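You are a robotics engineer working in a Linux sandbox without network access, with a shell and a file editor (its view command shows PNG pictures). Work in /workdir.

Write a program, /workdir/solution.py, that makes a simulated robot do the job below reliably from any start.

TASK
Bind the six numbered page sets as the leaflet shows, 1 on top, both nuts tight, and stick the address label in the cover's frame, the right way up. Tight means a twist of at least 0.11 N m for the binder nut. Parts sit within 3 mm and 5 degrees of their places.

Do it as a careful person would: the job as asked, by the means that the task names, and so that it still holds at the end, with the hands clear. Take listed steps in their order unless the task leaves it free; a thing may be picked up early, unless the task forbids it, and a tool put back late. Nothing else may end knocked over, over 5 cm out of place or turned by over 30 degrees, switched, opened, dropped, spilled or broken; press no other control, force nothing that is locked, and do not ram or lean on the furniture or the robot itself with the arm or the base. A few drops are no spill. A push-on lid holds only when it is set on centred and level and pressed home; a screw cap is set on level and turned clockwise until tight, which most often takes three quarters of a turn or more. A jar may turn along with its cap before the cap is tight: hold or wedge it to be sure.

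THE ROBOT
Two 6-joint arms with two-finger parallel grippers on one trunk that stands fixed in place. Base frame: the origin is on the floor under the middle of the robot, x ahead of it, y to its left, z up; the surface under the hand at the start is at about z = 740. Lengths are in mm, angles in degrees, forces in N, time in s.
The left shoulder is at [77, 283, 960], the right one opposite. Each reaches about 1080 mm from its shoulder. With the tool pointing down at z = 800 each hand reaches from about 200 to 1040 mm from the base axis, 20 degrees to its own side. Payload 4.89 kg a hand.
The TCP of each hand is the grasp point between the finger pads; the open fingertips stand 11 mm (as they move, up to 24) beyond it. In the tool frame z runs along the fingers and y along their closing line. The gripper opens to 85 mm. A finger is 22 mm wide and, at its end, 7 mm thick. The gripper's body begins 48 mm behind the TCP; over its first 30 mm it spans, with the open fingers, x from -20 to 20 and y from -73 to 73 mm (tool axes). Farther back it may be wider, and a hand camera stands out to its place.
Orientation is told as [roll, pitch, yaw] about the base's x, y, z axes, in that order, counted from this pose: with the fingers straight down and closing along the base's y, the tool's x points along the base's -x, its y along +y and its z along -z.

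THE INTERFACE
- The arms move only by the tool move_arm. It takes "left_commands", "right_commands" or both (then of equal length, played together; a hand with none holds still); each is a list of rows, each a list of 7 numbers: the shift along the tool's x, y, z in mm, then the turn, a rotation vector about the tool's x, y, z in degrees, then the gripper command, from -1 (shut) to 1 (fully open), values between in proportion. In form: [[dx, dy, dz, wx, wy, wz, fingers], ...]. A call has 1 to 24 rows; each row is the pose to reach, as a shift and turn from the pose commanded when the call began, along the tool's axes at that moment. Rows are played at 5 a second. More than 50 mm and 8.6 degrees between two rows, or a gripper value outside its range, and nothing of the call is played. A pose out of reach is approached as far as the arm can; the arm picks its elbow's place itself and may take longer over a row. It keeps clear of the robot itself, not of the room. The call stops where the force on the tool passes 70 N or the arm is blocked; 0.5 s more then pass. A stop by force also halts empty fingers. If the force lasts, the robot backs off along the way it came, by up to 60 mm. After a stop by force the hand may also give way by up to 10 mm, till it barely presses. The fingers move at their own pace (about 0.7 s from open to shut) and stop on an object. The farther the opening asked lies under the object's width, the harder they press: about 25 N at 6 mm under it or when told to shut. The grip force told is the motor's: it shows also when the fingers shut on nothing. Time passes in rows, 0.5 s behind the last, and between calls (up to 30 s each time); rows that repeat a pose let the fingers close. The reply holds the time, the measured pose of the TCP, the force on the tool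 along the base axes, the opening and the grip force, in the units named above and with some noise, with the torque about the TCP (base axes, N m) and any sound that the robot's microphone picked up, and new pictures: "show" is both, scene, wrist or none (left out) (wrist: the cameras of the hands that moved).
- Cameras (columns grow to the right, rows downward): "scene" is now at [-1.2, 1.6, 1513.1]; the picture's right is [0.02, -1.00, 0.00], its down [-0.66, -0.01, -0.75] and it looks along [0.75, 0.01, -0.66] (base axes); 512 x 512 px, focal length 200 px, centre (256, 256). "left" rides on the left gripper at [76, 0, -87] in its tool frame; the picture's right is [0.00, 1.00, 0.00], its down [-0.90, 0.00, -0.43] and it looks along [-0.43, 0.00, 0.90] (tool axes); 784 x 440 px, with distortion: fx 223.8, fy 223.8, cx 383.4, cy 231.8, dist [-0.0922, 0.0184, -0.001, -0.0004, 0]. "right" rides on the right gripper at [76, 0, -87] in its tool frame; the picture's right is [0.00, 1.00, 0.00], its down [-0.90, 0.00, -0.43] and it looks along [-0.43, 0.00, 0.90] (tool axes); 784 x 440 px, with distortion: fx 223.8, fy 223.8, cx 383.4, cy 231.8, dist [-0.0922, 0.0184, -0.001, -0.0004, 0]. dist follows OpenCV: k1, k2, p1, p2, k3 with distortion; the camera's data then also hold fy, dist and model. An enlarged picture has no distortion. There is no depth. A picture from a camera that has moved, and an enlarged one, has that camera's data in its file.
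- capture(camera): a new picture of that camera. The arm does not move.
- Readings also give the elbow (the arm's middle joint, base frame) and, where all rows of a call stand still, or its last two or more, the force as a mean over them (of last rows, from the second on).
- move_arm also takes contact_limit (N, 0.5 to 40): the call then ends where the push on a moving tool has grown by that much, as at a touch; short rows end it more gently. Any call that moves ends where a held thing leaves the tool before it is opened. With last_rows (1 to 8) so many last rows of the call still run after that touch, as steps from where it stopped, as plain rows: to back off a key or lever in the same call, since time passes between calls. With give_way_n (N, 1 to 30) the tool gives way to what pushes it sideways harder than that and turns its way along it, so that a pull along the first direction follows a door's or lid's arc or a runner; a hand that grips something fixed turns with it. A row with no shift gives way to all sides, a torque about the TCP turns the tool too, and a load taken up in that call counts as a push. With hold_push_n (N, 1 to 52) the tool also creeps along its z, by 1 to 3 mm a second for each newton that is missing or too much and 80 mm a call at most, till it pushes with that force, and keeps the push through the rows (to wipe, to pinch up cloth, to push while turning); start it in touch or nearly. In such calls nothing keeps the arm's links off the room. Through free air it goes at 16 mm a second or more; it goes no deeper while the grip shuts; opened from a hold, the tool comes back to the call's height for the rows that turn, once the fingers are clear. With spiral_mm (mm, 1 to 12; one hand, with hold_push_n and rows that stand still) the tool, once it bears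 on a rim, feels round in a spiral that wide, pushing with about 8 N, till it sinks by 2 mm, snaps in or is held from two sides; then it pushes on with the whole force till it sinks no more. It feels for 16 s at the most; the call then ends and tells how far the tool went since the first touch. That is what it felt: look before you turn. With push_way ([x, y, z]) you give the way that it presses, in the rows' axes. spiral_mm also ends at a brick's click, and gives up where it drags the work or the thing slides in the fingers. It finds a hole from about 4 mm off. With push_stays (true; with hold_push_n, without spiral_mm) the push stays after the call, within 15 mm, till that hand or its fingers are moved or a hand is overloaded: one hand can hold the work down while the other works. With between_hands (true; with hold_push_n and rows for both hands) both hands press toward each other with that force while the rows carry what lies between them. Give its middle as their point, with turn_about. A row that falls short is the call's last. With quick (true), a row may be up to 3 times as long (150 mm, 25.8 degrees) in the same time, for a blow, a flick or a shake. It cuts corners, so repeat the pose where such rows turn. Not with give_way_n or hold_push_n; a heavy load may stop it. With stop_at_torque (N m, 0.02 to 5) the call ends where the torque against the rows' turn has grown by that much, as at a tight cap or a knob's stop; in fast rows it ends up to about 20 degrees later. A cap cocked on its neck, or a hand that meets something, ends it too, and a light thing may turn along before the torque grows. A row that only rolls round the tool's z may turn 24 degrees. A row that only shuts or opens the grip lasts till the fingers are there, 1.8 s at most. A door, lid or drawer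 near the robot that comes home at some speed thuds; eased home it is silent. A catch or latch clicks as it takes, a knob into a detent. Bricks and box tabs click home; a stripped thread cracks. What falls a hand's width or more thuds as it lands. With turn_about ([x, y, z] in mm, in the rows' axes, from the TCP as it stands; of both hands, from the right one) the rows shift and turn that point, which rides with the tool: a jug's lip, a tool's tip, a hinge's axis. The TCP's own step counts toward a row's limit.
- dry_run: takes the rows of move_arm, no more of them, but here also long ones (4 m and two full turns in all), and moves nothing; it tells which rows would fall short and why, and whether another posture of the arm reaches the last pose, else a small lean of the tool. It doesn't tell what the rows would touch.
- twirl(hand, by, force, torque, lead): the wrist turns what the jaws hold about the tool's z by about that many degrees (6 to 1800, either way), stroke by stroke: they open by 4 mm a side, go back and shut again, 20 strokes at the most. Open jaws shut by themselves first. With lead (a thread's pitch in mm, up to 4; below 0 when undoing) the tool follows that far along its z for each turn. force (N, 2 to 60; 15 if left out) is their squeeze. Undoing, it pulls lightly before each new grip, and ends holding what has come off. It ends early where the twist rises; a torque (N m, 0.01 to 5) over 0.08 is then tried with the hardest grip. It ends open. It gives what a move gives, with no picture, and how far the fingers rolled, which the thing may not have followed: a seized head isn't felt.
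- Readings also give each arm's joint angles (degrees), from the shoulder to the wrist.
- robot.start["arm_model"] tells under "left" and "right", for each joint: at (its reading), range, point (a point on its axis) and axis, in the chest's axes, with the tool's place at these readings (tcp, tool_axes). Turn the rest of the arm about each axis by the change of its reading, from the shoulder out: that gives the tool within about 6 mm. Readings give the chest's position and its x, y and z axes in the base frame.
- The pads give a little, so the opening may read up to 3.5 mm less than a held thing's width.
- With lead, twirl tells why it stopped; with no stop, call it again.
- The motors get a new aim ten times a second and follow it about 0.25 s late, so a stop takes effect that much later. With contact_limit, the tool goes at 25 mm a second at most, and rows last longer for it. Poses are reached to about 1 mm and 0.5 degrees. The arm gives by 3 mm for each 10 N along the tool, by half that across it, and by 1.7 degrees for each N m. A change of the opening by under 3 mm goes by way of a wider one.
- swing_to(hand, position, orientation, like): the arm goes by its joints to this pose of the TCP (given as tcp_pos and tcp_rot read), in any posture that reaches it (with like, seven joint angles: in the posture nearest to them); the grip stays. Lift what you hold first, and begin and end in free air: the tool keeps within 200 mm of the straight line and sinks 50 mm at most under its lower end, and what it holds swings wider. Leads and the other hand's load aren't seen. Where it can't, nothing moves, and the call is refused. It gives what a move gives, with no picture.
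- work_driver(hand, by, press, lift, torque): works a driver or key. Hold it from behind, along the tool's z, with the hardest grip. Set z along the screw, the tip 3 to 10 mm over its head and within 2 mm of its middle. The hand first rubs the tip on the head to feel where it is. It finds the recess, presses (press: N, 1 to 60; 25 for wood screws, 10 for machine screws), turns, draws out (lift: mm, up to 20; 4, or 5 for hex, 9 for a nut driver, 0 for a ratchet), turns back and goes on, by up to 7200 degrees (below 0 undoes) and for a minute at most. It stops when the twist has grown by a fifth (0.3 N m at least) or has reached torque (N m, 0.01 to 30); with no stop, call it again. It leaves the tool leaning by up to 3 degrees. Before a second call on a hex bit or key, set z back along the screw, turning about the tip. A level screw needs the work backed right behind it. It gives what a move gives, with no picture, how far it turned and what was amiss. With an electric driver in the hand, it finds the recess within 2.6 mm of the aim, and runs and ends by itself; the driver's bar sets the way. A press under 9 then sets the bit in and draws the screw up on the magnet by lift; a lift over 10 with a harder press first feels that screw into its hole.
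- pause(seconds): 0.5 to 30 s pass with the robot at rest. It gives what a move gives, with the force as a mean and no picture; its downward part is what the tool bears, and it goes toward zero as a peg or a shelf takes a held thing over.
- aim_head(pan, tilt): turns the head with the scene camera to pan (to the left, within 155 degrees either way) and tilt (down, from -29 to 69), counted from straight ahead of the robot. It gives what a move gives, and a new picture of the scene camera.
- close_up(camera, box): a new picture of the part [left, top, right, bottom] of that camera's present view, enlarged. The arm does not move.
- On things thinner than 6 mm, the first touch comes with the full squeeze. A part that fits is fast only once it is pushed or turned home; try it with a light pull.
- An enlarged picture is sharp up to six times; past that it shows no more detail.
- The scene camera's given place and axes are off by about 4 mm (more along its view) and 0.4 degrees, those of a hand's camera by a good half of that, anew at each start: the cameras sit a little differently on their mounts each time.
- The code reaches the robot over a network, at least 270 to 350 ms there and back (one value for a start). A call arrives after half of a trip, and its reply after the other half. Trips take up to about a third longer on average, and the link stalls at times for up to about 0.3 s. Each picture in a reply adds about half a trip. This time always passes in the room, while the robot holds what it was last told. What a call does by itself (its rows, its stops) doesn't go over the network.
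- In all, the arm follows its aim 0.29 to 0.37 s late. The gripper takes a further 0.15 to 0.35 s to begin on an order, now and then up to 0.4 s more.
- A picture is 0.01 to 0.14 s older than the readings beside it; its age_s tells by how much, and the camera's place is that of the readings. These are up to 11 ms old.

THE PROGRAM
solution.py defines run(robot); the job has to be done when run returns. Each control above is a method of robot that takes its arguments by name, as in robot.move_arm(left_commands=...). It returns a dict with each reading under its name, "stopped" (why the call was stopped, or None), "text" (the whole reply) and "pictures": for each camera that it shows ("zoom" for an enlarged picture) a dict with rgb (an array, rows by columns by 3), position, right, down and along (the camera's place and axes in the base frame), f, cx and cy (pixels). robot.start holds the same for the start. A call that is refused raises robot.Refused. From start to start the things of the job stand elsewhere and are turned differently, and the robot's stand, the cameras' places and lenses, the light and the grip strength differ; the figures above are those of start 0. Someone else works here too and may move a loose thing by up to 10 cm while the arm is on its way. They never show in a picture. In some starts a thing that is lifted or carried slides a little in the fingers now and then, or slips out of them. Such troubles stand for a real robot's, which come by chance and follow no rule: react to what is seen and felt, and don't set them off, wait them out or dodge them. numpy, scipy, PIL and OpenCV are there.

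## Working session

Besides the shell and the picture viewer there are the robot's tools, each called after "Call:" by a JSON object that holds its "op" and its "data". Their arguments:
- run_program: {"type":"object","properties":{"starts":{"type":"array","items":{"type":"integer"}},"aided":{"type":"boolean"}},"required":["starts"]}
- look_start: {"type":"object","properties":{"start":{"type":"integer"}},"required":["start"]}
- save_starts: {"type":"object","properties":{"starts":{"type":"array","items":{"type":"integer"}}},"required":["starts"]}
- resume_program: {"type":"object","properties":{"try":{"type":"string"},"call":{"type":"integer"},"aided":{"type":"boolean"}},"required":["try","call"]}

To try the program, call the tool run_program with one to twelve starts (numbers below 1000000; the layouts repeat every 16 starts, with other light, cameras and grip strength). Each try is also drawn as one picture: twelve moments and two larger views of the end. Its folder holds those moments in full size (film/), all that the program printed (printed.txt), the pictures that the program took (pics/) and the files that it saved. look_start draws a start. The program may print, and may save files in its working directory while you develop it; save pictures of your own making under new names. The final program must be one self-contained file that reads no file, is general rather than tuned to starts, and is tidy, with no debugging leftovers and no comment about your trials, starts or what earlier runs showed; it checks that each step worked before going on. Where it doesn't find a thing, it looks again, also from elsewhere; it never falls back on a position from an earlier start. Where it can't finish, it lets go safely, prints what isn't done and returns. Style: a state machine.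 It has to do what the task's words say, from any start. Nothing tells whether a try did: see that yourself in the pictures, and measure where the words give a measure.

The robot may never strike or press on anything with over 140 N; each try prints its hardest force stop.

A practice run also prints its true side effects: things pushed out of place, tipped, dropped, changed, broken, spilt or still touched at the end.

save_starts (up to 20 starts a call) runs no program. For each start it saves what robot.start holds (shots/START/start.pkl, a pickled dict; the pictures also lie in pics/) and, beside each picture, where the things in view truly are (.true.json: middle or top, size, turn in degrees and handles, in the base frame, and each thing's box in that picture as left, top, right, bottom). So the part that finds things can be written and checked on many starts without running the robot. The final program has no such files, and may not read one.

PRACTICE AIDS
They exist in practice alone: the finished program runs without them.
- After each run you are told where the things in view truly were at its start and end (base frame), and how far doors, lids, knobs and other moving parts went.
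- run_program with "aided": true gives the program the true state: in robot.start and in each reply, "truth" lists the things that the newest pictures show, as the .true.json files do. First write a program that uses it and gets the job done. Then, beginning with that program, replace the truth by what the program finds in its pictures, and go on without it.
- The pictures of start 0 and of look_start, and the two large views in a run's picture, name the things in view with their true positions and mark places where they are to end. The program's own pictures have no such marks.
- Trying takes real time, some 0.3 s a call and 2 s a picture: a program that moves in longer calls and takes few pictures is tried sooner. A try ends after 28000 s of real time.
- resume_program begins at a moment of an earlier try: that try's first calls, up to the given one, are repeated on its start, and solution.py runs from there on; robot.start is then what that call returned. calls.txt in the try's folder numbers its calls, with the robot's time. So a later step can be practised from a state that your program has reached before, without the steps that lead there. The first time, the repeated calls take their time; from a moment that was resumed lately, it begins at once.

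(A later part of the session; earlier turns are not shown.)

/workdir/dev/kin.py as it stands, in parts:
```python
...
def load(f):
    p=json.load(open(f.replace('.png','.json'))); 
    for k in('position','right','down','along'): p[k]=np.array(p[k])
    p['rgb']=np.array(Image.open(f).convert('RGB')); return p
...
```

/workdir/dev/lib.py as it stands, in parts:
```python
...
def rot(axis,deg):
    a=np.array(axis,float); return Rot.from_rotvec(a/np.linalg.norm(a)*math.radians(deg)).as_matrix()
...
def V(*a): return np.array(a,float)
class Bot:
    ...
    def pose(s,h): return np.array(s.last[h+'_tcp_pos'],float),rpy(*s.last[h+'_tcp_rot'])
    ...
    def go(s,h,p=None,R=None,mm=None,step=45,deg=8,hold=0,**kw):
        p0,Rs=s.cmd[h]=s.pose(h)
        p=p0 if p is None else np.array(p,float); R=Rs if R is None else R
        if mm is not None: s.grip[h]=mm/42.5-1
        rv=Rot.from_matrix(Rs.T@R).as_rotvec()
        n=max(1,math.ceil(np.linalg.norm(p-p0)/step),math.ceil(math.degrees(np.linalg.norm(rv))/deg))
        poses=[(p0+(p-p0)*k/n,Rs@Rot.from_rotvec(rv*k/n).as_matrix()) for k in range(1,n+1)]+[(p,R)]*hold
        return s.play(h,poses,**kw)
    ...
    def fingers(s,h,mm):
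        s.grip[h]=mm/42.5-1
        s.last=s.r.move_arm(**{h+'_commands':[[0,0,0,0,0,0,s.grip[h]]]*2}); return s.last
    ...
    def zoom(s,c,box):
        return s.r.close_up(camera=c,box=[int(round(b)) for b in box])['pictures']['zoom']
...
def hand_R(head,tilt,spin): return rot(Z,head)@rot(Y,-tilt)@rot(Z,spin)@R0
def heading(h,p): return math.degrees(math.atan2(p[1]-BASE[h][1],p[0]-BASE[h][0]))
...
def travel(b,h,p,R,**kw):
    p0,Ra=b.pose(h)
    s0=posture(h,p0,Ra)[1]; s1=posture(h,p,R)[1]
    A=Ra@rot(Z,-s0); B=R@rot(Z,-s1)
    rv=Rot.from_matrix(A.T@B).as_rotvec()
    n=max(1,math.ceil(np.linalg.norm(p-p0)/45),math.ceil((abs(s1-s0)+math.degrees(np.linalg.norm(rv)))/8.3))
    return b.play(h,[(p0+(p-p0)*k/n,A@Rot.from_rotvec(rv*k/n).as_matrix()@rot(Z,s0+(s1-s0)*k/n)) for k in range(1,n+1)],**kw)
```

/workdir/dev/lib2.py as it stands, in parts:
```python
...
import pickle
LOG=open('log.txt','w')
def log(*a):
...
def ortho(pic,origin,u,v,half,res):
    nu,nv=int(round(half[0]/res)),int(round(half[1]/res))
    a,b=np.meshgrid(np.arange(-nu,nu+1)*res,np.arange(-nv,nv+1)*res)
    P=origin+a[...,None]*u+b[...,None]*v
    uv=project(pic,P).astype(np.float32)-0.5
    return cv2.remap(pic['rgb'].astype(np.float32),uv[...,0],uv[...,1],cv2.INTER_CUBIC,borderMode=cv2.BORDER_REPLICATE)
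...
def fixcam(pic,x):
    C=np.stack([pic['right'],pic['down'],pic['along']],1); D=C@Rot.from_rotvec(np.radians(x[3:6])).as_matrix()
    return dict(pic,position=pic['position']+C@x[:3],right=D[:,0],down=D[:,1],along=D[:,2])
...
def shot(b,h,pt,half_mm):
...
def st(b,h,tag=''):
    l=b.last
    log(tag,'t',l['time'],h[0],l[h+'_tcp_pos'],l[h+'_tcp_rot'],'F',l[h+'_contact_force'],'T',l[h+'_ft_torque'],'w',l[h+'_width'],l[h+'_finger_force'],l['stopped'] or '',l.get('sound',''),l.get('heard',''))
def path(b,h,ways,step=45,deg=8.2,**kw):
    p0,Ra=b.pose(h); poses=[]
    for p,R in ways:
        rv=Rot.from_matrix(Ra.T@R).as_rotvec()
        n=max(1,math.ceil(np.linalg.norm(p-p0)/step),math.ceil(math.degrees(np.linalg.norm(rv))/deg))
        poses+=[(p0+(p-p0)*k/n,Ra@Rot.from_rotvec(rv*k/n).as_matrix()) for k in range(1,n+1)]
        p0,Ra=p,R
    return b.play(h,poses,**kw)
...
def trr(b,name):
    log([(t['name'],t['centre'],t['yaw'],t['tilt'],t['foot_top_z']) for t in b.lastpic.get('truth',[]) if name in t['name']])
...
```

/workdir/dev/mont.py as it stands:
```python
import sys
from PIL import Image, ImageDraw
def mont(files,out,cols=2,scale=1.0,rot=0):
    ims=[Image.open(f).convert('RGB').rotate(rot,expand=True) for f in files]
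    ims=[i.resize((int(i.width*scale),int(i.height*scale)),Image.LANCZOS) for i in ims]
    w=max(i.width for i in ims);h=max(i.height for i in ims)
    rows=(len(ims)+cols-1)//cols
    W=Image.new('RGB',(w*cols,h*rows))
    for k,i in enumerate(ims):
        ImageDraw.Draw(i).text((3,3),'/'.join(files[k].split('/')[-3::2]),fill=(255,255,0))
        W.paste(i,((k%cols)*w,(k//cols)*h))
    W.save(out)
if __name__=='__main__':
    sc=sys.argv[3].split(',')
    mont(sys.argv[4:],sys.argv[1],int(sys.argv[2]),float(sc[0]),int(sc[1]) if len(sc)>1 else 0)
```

```bash
cd /workdir; ls runs/019_start12/film runs/019_start12/pics; python3 dev/mont.py /tmp/m.png 2 1.0 $(ls runs/019_start12/film/*.png | sed -n '7p') $(ls runs/019_start12/pics/*left.png | tail -1); python3 - <<'EOF'
import pickle
s=pickle.load(open('shots/3/start.pkl','rb'))
for j in s['arm_model']['right']['joints'] if isinstance(s['arm_model']['right'],dict) and 'joints' in s['arm_model']['right'] else [s['arm_model']['right']]: print(j)
EOF
```

```text
runs/019_start12/film:
00_0s.png
01_3s.png
02_3s.png
03_9s.png
04_18s.png
05_24s.png
06_24s.png
07_30s.png
08_36s.png
09_41s.png
10_41s.png
11_45s.png

runs/019_start12/pics:
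000_left.json
000_left.png
000_right.json
000_right.png
000_scene.json
000_scene.png
002_scene.json
002_scene.png
031_left.json
031_left.png
{'at': [10.46, 9.63, 0.0, 81.05, 90.68, 90.0, 10.49], 'range': [[-170.0, 170.0], [-95.0, 112.0], [0.0, 0.0], [2.0, 164.0], [-66.0, 273.0], [-170.0, 170.0], [-175.0, 175.0]], 'point': [[60.0, -420.0, 0.0], [34.9, -284.3, 0.0], [34.9, -284.3, 0.0], [128.6, -400.2, 419.0], [514.1, -329.0, 414.4], [491.0, -204.1, 414.4], [589.4, -186.0, 314.4]], 'axis': [[0.0, 0.0, 1.0], [-0.1816, 0.9834, 0.0], [0.0, 0.0, 0.0], [-0.1816, 0.9834, 0.0], [0.1816, -0.9834, 0.0], [-0.9834, -0.1816, -0.0001], [0.0001, 0.0, -1.0]], 'slides': [False, False, False, False, False, False, False], 'tcp': [589.4, -186.0, 172.4], 'tool_axes': [[-1.0, 0.0004, -0.0001], [0.0004, 1.0, 0.0], [0.0001, 0.0, -1.0]]}
```

View /tmp/m.png

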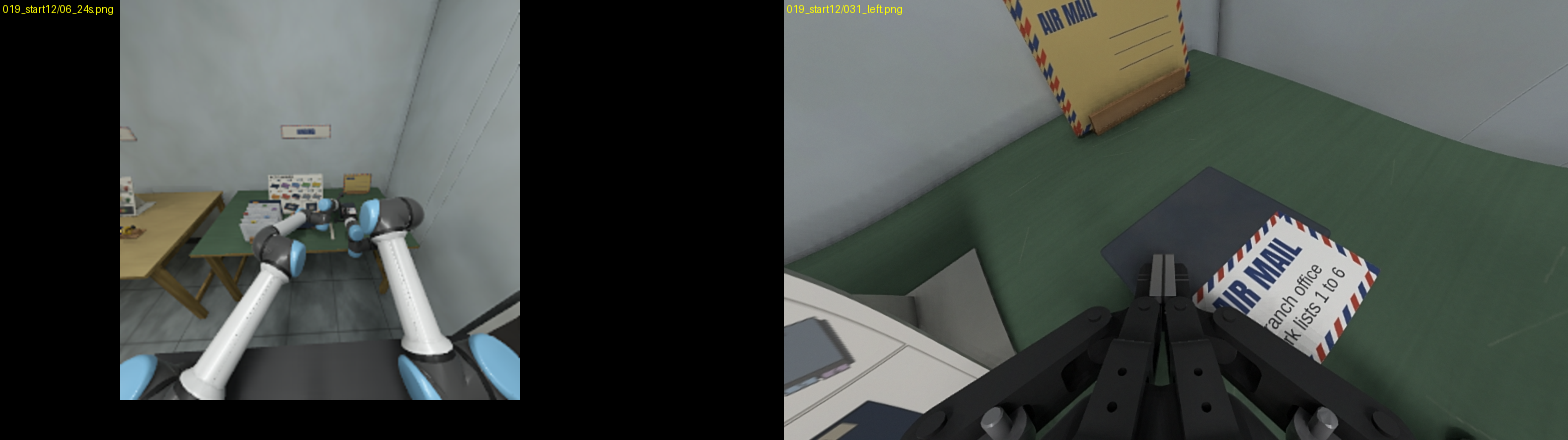

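```bash
cd /workdir; ls runs/007_start3/pics | tail -4; ls runs/008_start3/pics | head -20 | tr '\n' ' '; cat > /tmp/o.py <<'EOF'
import sys,json,glob; sys.path.insert(0,'dev')
exec(open('dev/lib.py').read()); exec(open('dev/lib2.py').read().replace("open('log.txt','w')","None"))
from kin import load
f=sorted(glob.glob('runs/007_start3/pics/*zoom.png'))[-1]
pic=load(f); pic={k:(np.array(v) if isinstance(v,list) else v) for k,v in pic.items()}
pic=fixcam(pic,V(-0.62,-1.92,2.16,-0.03,-0.29,0.01))
im=ortho(pic,V(810.6,1,819.3),-Y,-X,(125,105),0.25).clip(0,255).astype(np.uint8).copy()
for k in range(-120,121,10):
    cv2.line(im,(500+4*k,0),(500+4*k,8 if k%50 else 20),(255,255,0)); cv2.line(im,(0,420+4*k),(8 if k%50 else 20,420+4*k),(255,255,0))
cv2.imwrite('/tmp/m.png',im[...,::-1])
EOF
python3 /tmp/o.py
```

```text
153_zoom.json
153_zoom.png
162_zoom.json
162_zoom.png
166_right.json 166_right.png 167_zoom.json 167_zoom.png 174_zoom.json 174_zoom.png 182_zoom.json 182_zoom.png 186_zoom.json 186_zoom.png 190_zoom.json 190_zoom.png 202_zoom.json 202_zoom.png 206_zoom.json 206_zoom.png 211_zoom.json 211_zoom.png 213_zoom.json 213_zoom.png 
```

View /tmp/m.png

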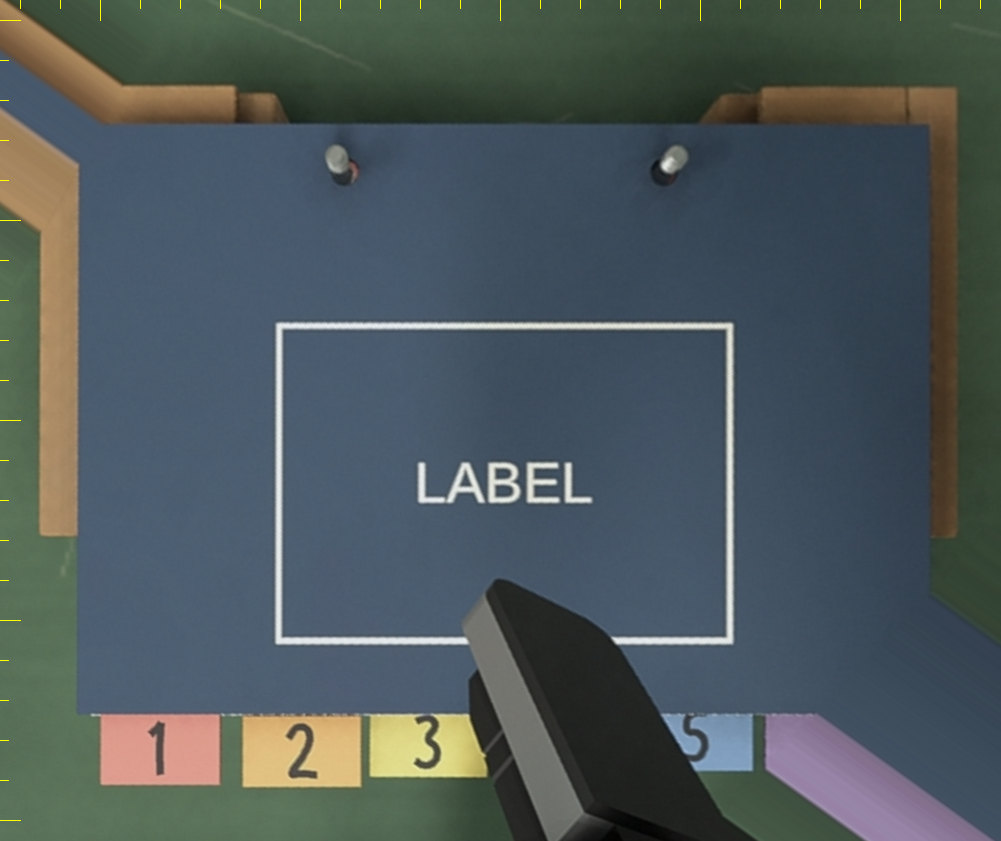

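```bash
cd /workdir; cat > dev/e16.py <<'EOF'
def run(robot):
    b=Bot(robot); h='right'
    C=V(869,-389,815); yaw=6; off=-45; tilt=72
    u=rot(Z,yaw)@X; v=rot(Z,yaw)@Y
    H=C-11.3*u+V(0,0,0.3)+off*v
    def see(tag,pic=True):
        st(b,h,tag); q,Q=b.pose(h)
        if pic: shot(b,'left',q+45*Q[:,2]+V(0,45,-5),50); trr(b,'address')
    travel(b,'left',V(660,160,960),hand_R(-60,60,90)); b.go('left',V(735,150,870))
    b.grip[h]=24/42.5-1
    R=hand_R(yaw,tilt,90)
    G=H-30*R[:,2]
    b.go(h,b.pose(h)[0]+V(-60,-60,60))
    travel(b,h,G-70*u+V(0,0,100),R); b.go(h,G-45*u,R); b.go(h,G,R,step=10); see('at',0)
    b.fingers(h,0); see('shut',0)
    G,R=b.pose(h)
    for k in (3,6,12,70):
        b.go(h,G+Z*k,R,step=3 if k<20 else 10); see(str(k),k>10)
    F=V(794.7,0,819.3)
    R=hand_R(0,tilt,90)
    at=lambda z: F+V(-11.3,off,z)-30*R[:,2]
    b.go(h,at(70)-V(30,0,0),R); b.go(h,at(55),R); see('over')
    for z in (45,35,30,25,20,16,12):
        b.go(h,at(z),R,step=3); see('z%d'%z)
    b.go(h,at(22),R,step=3); see('up again')
    b.go(h,at(12),R,step=3); b.fingers(h,6); see('open')
    b.go(h,at(12)-10*R[:,2],R,step=3); see('back10')
    b.go(h,at(12)-30*R[:,2],R,step=3); see('back30')
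    b.go(h,at(12)-60*R[:,2],R,step=10); see('back60')
EOF
cat dev/lib.py dev/lib2.py dev/e16.py > solution.py
```

```text
(no output)
```

Call:
{"op": "resume_program", "data": {"try": "007_start3", "call": 135, "aided": true}}

```text
start 3: the program ran to its end; ended at 293 s after 43 calls; force stops 0; side effects: pb label is still touched; picture: runs/021_start3/film.png
truly, at the start (base frame, mm): red page set middle [755.0, 290.0, 839.0], turned -90.0 degrees; orange page set middle [857.0, 290.0, 851.0], turned -90.0 degrees; yellow page set middle [687.0, 290.0, 831.0], turned -90.0 degrees; green page set middle [823.0, 290.0, 847.0], turned -90.0 degrees; blue page set middle [721.0, 290.0, 835.0], turned -90.0 degrees; purple page set middle [789.0, 290.0, 843.0], turned -90.0 degrees; front cover middle [891.0, 290.0, 846.0], turned -90.0 degrees; address label middle [869.0, -389.0, 815.0], turned -84.0 degrees; clamp bar middle [921.0, -261.0, 744.0], turned -22.0 degrees; binder nut middle [721.0, -178.0, 746.0], turned 172.0 degrees; binder nut middle [788.0, -243.0, 746.0], turned 129.0 degrees; post binder middle [810.0, 0.0, 818.0], turned -90.0 degrees
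truly, at the end (base frame, mm): red page set middle [802.0, 1.0, 816.0], turned -90.0 degrees; orange page set middle [803.0, -1.0, 814.0], turned -90.0 degrees; yellow page set middle [803.0, 1.0, 811.0], turned -90.0 degrees; green page set middle [803.0, 1.0, 809.0], turned -90.0 degrees; blue page set middle [802.0, -1.0, 807.0], turned -90.0 degrees; purple page set middle [802.0, -1.0, 804.0], turned -90.0 degrees; front cover middle [811.0, -1.0, 818.0], turned -90.0 degrees; address label middle [737.0, -1.0, 838.0], turned -87.0 degrees; clamp bar middle [921.0, -261.0, 744.0], turned -22.0 degrees; binder nut middle [721.0, -178.0, 746.0], turned 172.0 degrees; binder nut middle [788.0, -243.0, 746.0], turned 129.0 degrees; post binder middle [811.0, 0.0, 818.0], turned -90.0 degrees; leaflet middle [1085.0, 50.0, 873.0], turned -90.0 degrees; label feeder middle [918.0, -384.0, 777.0], turned -84.0 degrees
```

```bash
cd /workdir; cat runs/021_start3/log.txt | sed "s/'address label', //; s/  */ /g; s/\.0\b//g" | tr '\n' '|' | sed 's/|\[(/ /g' | tr '|' '\n' | cut -c1-220;  python3 dev/mont.py /tmp/m.png 7 0.5,-90 $(ls runs/021_start3/pics/*zoom.png | tail -14)
```

```text
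at t 252.6 r [833.7, -436.9, 825.6] [-72.2, 0, 96.1] F [-0.2, 0.6, -0.2] T [0.01, 0.02, -0.01] w 24.7 0.1 
shut t 254.3 r [833.6, -437.1, 825.4] [-71.6, 0, 96] F [0, -0.7, 0.1] T [-0.01, 0.02, 0] w 0.4 14.6 
3 t 255.4 r [833.8, -437.1, 826.1] [-71.2, 0.3, 96] F [-0.5, 0.2, -7.8] T [-0.23, 0.22, 0] w 0.3 14.4 
6 t 256.8 r [833.4, -436.8, 834.3] [-72.2, -0.2, 96.1] F [0.4, 0.6, 0.8] T [0.02, -0.02, 0] w 0.2 14.8 
12 t 258.1 r [833.5, -437.7, 837.1] [-71.7, -0.2, 96.1] F [0, -0.2, -0.5] T [-0.02, -0.02, 0.01] w 0.2 14.2  [868, -389, 825], -84, 16, [815, 835])]
70 t 261.2 r [832.2, -435.8, 895.9] [-71.7, 0.3, 95.6] F [0.1, -0.5, 0.3] T [0, 0.01, -0.05] w 0.2 14.9  [864, -389, 875], -80, 27, [853, 896])]
over t 265.8 r [755, -45.2, 882.4] [-72.1, 0, 90.1] F [0.9, -0.6, 0.4] T [0, 0.03, 0.03] w 0.2 14.4  [792, -2, 861], -86, 27, [841, 882])]
z45 t 267.8 r [754.7, -45.1, 874.6] [-72.2, -0.1, 90.1] F [-0.2, -0.2, 0.4] T [-0.03, 0.01, -0.02] w 0.2 14.5  [791, -2, 854], -86, 27, [832, 875])]
z35 t 270 r [754.6, -45.2, 863.9] [-71.7, 0, 89.6] F [-0.3, -0.1, -0.6] T [0.02, 0.02, -0.01] w 0.2 13.9  [791, -2, 843], -86, 28, [821, 864])]
z30 t 271.9 r [754.4, -44.3, 859] [-72.2, -0.1, 90.1] F [-0.4, -0.6, -0.1] T [0.01, -0.03, 0] w 0.2 14.5  [791, 0, 839], -87, 26, [819, 859])]
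z25 t 273.7 r [754.3, -45.2, 853.8] [-72.2, -0.1, 90.1] F [-0.5, -0.9, 0.3] T [0, 0, 0] w 0.2 14.5  [792, -1, 836], -88, 24, [819, 853])]
z20 t 275.5 r [755.2, -45, 848.5] [-71.7, 0, 90.1] F [-0.9, 0.4, 0] T [-0.02, 0, -0.01] w 0.2 14.7  [794, -1, 833], -89, 21, [819, 847])]
z16 t 277.3 r [755.1, -45.1, 844.8] [-72.2, -0.1, 89.6] F [0.5, 1, 0.6] T [0, -0.02, 0.02] w 0.2 14.4  [795, -1, 831], -90, 18, [819, 842])]
z12 t 279.2 r [755, -44.8, 840.2] [-71.7, 0.5, 90.1] F [0.3, 0.6, 0.5] T [0, 0.04, 0] w 0.2 15.1  [795, -1, 829], -90, 14, [819, 838])]
up again t 281.4 r [754.9, -44.8, 850.1] [-72.1, -0.1, 90.1] F [-0.3, -0.5, -0.5] T [0.03, -0.02, 0] w 0.2 15.4  [794, -1, 834], -88, 21, [819, 849])]
open t 285.6 r [754.6, -44.8, 841.4] [-72.2, -0.1, 90.1] F [-0.2, 1, -0.2] T [0.01, 0, 0] w 6.5 0  [794, 0, 828], -89, 10, [819, 838])]
back10 t 287.8 r [745.4, -45.4, 842.3] [-71.7, 0, 90.2] F [0, -0.4, 0.3] T [0, 0, 0.02] w 6.5 0  [784, -1, 829], -89, 12, [819, 838])]
back30 t 290.6 r [725.9, -45.1, 851.5] [-72.3, -0.1, 89.7] F [0.3, -0.8, -0.1] T [0.02, -0.03, -0.01] w 6.5 0.1  [765, -1, 834], -88, 16, [819, 849])]
back60 t 292.7 r [698.2, -44.3, 857.9] [-71.8, -0.1, 89.7] F [1, -0.3, 0.3] T [0.01, -0.02, 0] w 6.5 0  [737, -1, 838], -87, 19, [819, 857])]
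```

View /tmp/m.png

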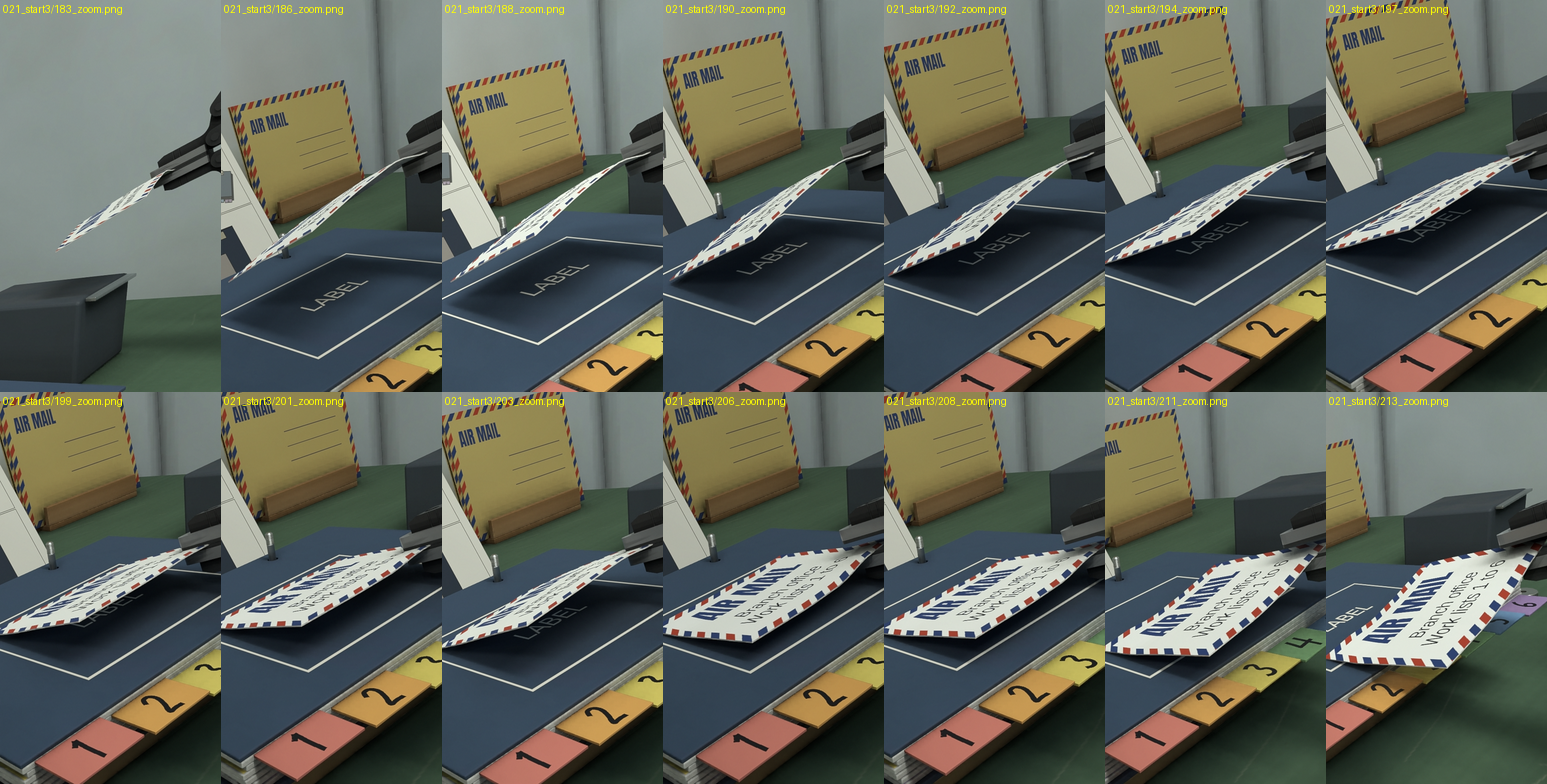

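```bash
cd /workdir; cat > dev/e17.py <<'EOF'
def run(robot):
    b=Bot(robot); h='right'; L='left'
    C=V(869,-389,815); yaw=6; off=-45; tilt=72
    u=rot(Z,yaw)@X; v=rot(Z,yaw)@Y
    H=C-11.3*u+V(0,0,0.3)+off*v
    F=V(794.7,0,819.3)
    def see(tag,hh=h,pic=True):
        st(b,hh,tag)
        if pic: shot(b,'left',F,70); trr(b,'address'); trr(b,'post binder')
    RL=hand_R(heading(L,F),20,90)
    tipL=lambda a,c,z: F+V(a,c,z)-24*RL[:,2]
    b.grip[L]=-1
    travel(b,L,tipL(20,60,110),RL)
    b.grip[h]=24/42.5-1
    R=hand_R(yaw,tilt,-90)
    G=H-30*R[:,2]
    b.go(h,b.pose(h)[0]+V(-60,-60,60))
    travel(b,h,G-70*u+V(0,0,100),R); b.go(h,G-45*u,R); b.go(h,G,R,step=10); see('at',pic=0)
    b.fingers(h,0)
    G,R=b.pose(h)
    b.go(h,G+Z*10,R,step=1.5); see('peeled',pic=0)
    b.go(h,G+Z*70,R,step=10)
    R=hand_R(0,tilt,-90)
    at=lambda z: F+V(-11.3,off,z)-30*R[:,2]
    b.go(h,at(70)-V(30,0,0),R); b.go(h,at(45),R); b.go(h,at(12),R,step=5); see('z12')
    b.go(L,tipL(22,20,20),RL); see('hover',L)
    b.go(L,tipL(22,20,-4),RL,contact_limit=8,step=3); see('pressed',L); st(b,h)
    b.go(L,tipL(22,20,15),RL); see('lifted',L)
    b.go(h,at(12)-4*X,R); see('pull test')
    b.go(h,at(12),R)
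    b.go(L,tipL(22,20,-4),RL,contact_limit=8,step=3); see('pressed',L)
    b.fingers(h,6); see('open')
    for k in (4,10,20,50):
        b.go(h,at(12)-k*R[:,2],R,step=3); see('back%d'%k)
    b.go(L,tipL(22,20,25),RL); see('lifted',L)
    b.go(h,at(60)-120*R[:,2],R)
    for a in (0,-22):
        b.go(L,tipL(a,0,10),RL); b.go(L,tipL(a,0,-4),RL,contact_limit=8,step=3); see('pressed %d'%a,L)
        b.go(L,tipL(a,0,25),RL); see('lifted',L)
    b.go(L,tipL(20,40,100),RL); see('end',L)
EOF
cat dev/lib.py dev/lib2.py dev/e17.py > solution.py
```

```text
(no output)
```

Call:
{"op": "resume_program", "data": {"try": "007_start3", "call": 135, "aided": true}}

```text
start 3: the program ran to its end; ended at 302 s after 49 calls; force stops 0; side effects: none; picture: runs/022_start3/film.png
truly, at the start (base frame, mm): red page set middle [755.0, 290.0, 839.0], turned -90.0 degrees; orange page set middle [857.0, 290.0, 851.0], turned -90.0 degrees; yellow page set middle [687.0, 290.0, 831.0], turned -90.0 degrees; green page set middle [823.0, 290.0, 847.0], turned -90.0 degrees; blue page set middle [721.0, 290.0, 835.0], turned -90.0 degrees; purple page set middle [789.0, 290.0, 843.0], turned -90.0 degrees; front cover middle [891.0, 290.0, 846.0], turned -90.0 degrees; address label middle [869.0, -389.0, 815.0], turned -84.0 degrees; clamp bar middle [921.0, -261.0, 744.0], turned -22.0 degrees; binder nut middle [721.0, -178.0, 746.0], turned 172.0 degrees; binder nut middle [788.0, -243.0, 746.0], turned 129.0 degrees; post binder middle [810.0, 0.0, 818.0], turned -90.0 degrees
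truly, at the end (base frame, mm): red page set middle [803.0, 1.0, 816.0], turned -90.0 degrees; orange page set middle [803.0, -1.0, 814.0], turned -90.0 degrees; yellow page set middle [803.0, 1.0, 811.0], turned -90.0 degrees; green page set middle [803.0, 1.0, 809.0], turned -90.0 degrees; blue page set middle [803.0, -1.0, 807.0], turned -90.0 degrees; purple page set middle [802.0, -1.0, 804.0], turned -90.0 degrees; front cover middle [811.0, -1.0, 818.0], turned -90.0 degrees; address label middle [793.0, 2.0, 820.0], turned -93.0 degrees; clamp bar middle [921.0, -261.0, 744.0], turned -22.0 degrees; binder nut middle [721.0, -178.0, 746.0], turned 172.0 degrees; binder nut middle [788.0, -243.0, 746.0], turned 129.0 degrees; post binder middle [811.0, 0.0, 818.0], turned -90.0 degrees; leaflet middle [1085.0, 50.0, 873.0], turned -90.0 degrees
STOP stopped in row 9 (left hand): the force on the tool changed by as much as was asked; the commanded pose now lies on the row's line, as far along as the tool got
STOP stopped in row 7 (left hand): the force on the tool changed by as much as was asked; the commanded pose now lies on the row's line, as far along as the tool got
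STOP stopped in row 5 (left hand): the force on the tool changed by as much as was asked; the commanded pose now lies on the row's line, as far along as the tool got
STOP stopped in row 5 (left hand): the force on the tool changed by as much as was asked; the commanded pose now lies on the row's line, as far along as the tool got
```

```bash
cd /workdir; cat runs/022_start3/log.txt | sed "s/'address label', //; s/'post binder', //; s/  */ /g; s/\.0\b//g; s/stopped in row.*/STOP/" | tr '\n' '|' | sed 's/|\[(/ /g' | tr '|' '\n' | cut -c1-240;  python3 dev/mont.py /tmp/m.png 4 0.48 $(ls runs/022_start3/pics/*zoom.png | tail -17)
```

```text
at t 244.8 r [833.7, -439.8, 823.4] [72.2, -0.2, -84.1] F [0.3, -0.1, 1] T [0.01, -0.01, -0.02] w 24.3 0 
peeled t 249.1 r [835.2, -438.3, 831.5] [71.6, -0.7, -84.2] F [0.7, -0.6, -10] T [-0.37, 0.25, -0.09] w 2.8 17.5 
z12 t 257.8 r [752.3, -41.9, 839.5] [72, 0.1, -90.1] F [0.5, -0.1, 0.4] T [-0.01, 0.01, -0.01] w 0.7 14.4  [793, 6, 828], -90, 14, [819, 838])] [811, 0, 818], -90, 0, [800, 836])]
hover t 260.5 l [807.6, 23.8, 863.5] [-19.7, 0.2, 60.3] F [-0.1, -0.1, -1.2] T [0.02, 0.02, -0.01] w 0 18.4  [793, 5, 828], -90, 14, [819, 838])] [811, 0, 818], -90, 0, [800, 836])]
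pressed t 263.9 l [809, 24.3, 843.4] [-20.1, -0.1, 60.3] F [0, 0.4, 1] T [-0.01, 0, -0.04] w 0 17.7 STOP [792, 6, 830], -91, 28, [819, 841])] [811, 0, 818], -90, 0, [800, 836])]
 t 263.9 r [752.4, -41.8, 839.4] [72, 0.1, -90.1] F [0.2, 1, -0.9] T [0.01, 0, 0.02] w 0.7 15.1 STOP
lifted t 265.5 l [809.8, 24.5, 855.6] [-20.1, -0.1, 60.3] F [0.2, -0.3, -0.3] T [0.02, 0.03, 0.03] w 0 17.8  [793, 6, 828], -90, 13, [819, 838])] [811, 0, 818], -90, 0, [800, 836])]
pull test t 267.2 r [751.2, -44.9, 840.8] [72, 0.1, -90.1] F [-0.3, -1.2, -0.3] T [-0.01, 0, 0.02] w 0.7 15.1  [792, 2, 829], -90, 15, [819, 839])] [811, 0, 818], -90, 0, [800, 836])]
pressed t 271.5 l [809.6, 23.9, 843.5] [-19.9, 0.2, 60.2] F [-0.6, 0.6, 1] T [-0.05, 0.01, 0] w 0 17.8 STOP [796, 2, 830], -90, 26, [819, 840])] [811, 0, 818], -90, 0, [800, 836])]
open t 273.9 r [756.3, -45.8, 839.7] [71.8, 0.2, -90.2] F [-0.5, -0.3, 0.8] T [0.02, 0.04, 0.02] w 6.8 0.1  [797, 2, 829], -92, 26, [819, 840])] [811, 0, 818], -90, 0, [800, 836])]
back4 t 276.4 r [751.1, -45.6, 841.8] [72.1, 0.1, -90.2] F [0.3, 0.7, 0.3] T [0.02, 0.02, 0] w 6.7 0  [794, 3, 830], -93, 0, [819, 840])] [811, 0, 818], -90, 0, [800, 836])]
back10 t 278.4 r [745.4, -43.6, 843.9] [72.1, -0.4, -89.6] F [-0.8, -0.3, -0.5] T [-0.02, 0.03, -0.02] w 6.7 0  [794, 3, 830], -93, 0, [819, 841])] [811, 0, 818], -90, 0, [800, 836])]
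back20 t 280.6 r [735.5, -45.5, 846.9] [72.1, 0.1, -90.2] F [0.3, -0.4, -1.2] T [0.01, -0.01, -0.02] w 6.7 0  [793, 2, 820], -93, 0, [819, 820])] [811, 0, 818], -90, 0, [800, 836])]
back50 t 284 r [708.2, -44.3, 855.4] [72.1, 0.1, -90.2] F [0.2, -0.2, 1] T [-0.01, 0.03, 0.02] w 6.7 0  [793, 2, 820], -93, 0, [819, 820])] [811, 0, 818], -90, 0, [800, 836])]
lifted t 286.5 l [809.8, 23, 866.1] [-19.9, 0.2, 60.2] F [0.5, 0.2, -0.7] T [-0.06, -0.02, 0.01] w 0 17.9  [793, 2, 820], -93, 0, [819, 820])] [811, 0, 818], -90, 0, [800, 836])]
pressed 0 t 291.9 l [787.4, 4.4, 843.4] [-19.7, -0.2, 60.3] F [1, -0.3, 1.8] T [-0.01, 0, 0.01] w 0 17.9 STOP [793, 2, 820], -93, 0, [819, 820])] [811, 0, 818], -90, 0, [800, 836])]
lifted t 293.6 l [788, 4.6, 864.9] [-19.9, 0.2, 60.2] F [0.1, -0.8, 0.3] T [0, -0.01, 0.04] w 0 17.8  [793, 2, 820], -93, 0, [819, 820])] [811, 0, 818], -90, 0, [800, 836])]
pressed -22 t 297.4 l [765.2, 4.2, 843.3] [-20, 0.2, 60.2] F [0.4, 0.4, 0.9] T [0, 0.02, 0.01] w 0 18.1 STOP [793, 2, 820], -93, 0, [819, 820])] [811, 0, 818], -90, 0, [800, 836])]
lifted t 299 l [765.1, 3.3, 866.3] [-19.6, -0.2, 60.2] F [-0.3, 0.2, 0] T [-0.02, 0.01, 0.01] w 0 18  [793, 2, 820], -93, 0, [819, 820])] [811, 0, 818], -90, 0, [800, 836])]
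end t 301 l [807, 45.3, 941.6] [-20, 0.2, 60.2] F [-0.8, 0.3, 0.5] T [-0.02, 0, 0.01] w 0 17.8  [793, 2, 820], -93, 0, [819, 820])] [811, 0, 818], -90, 0, [800, 836])]
```

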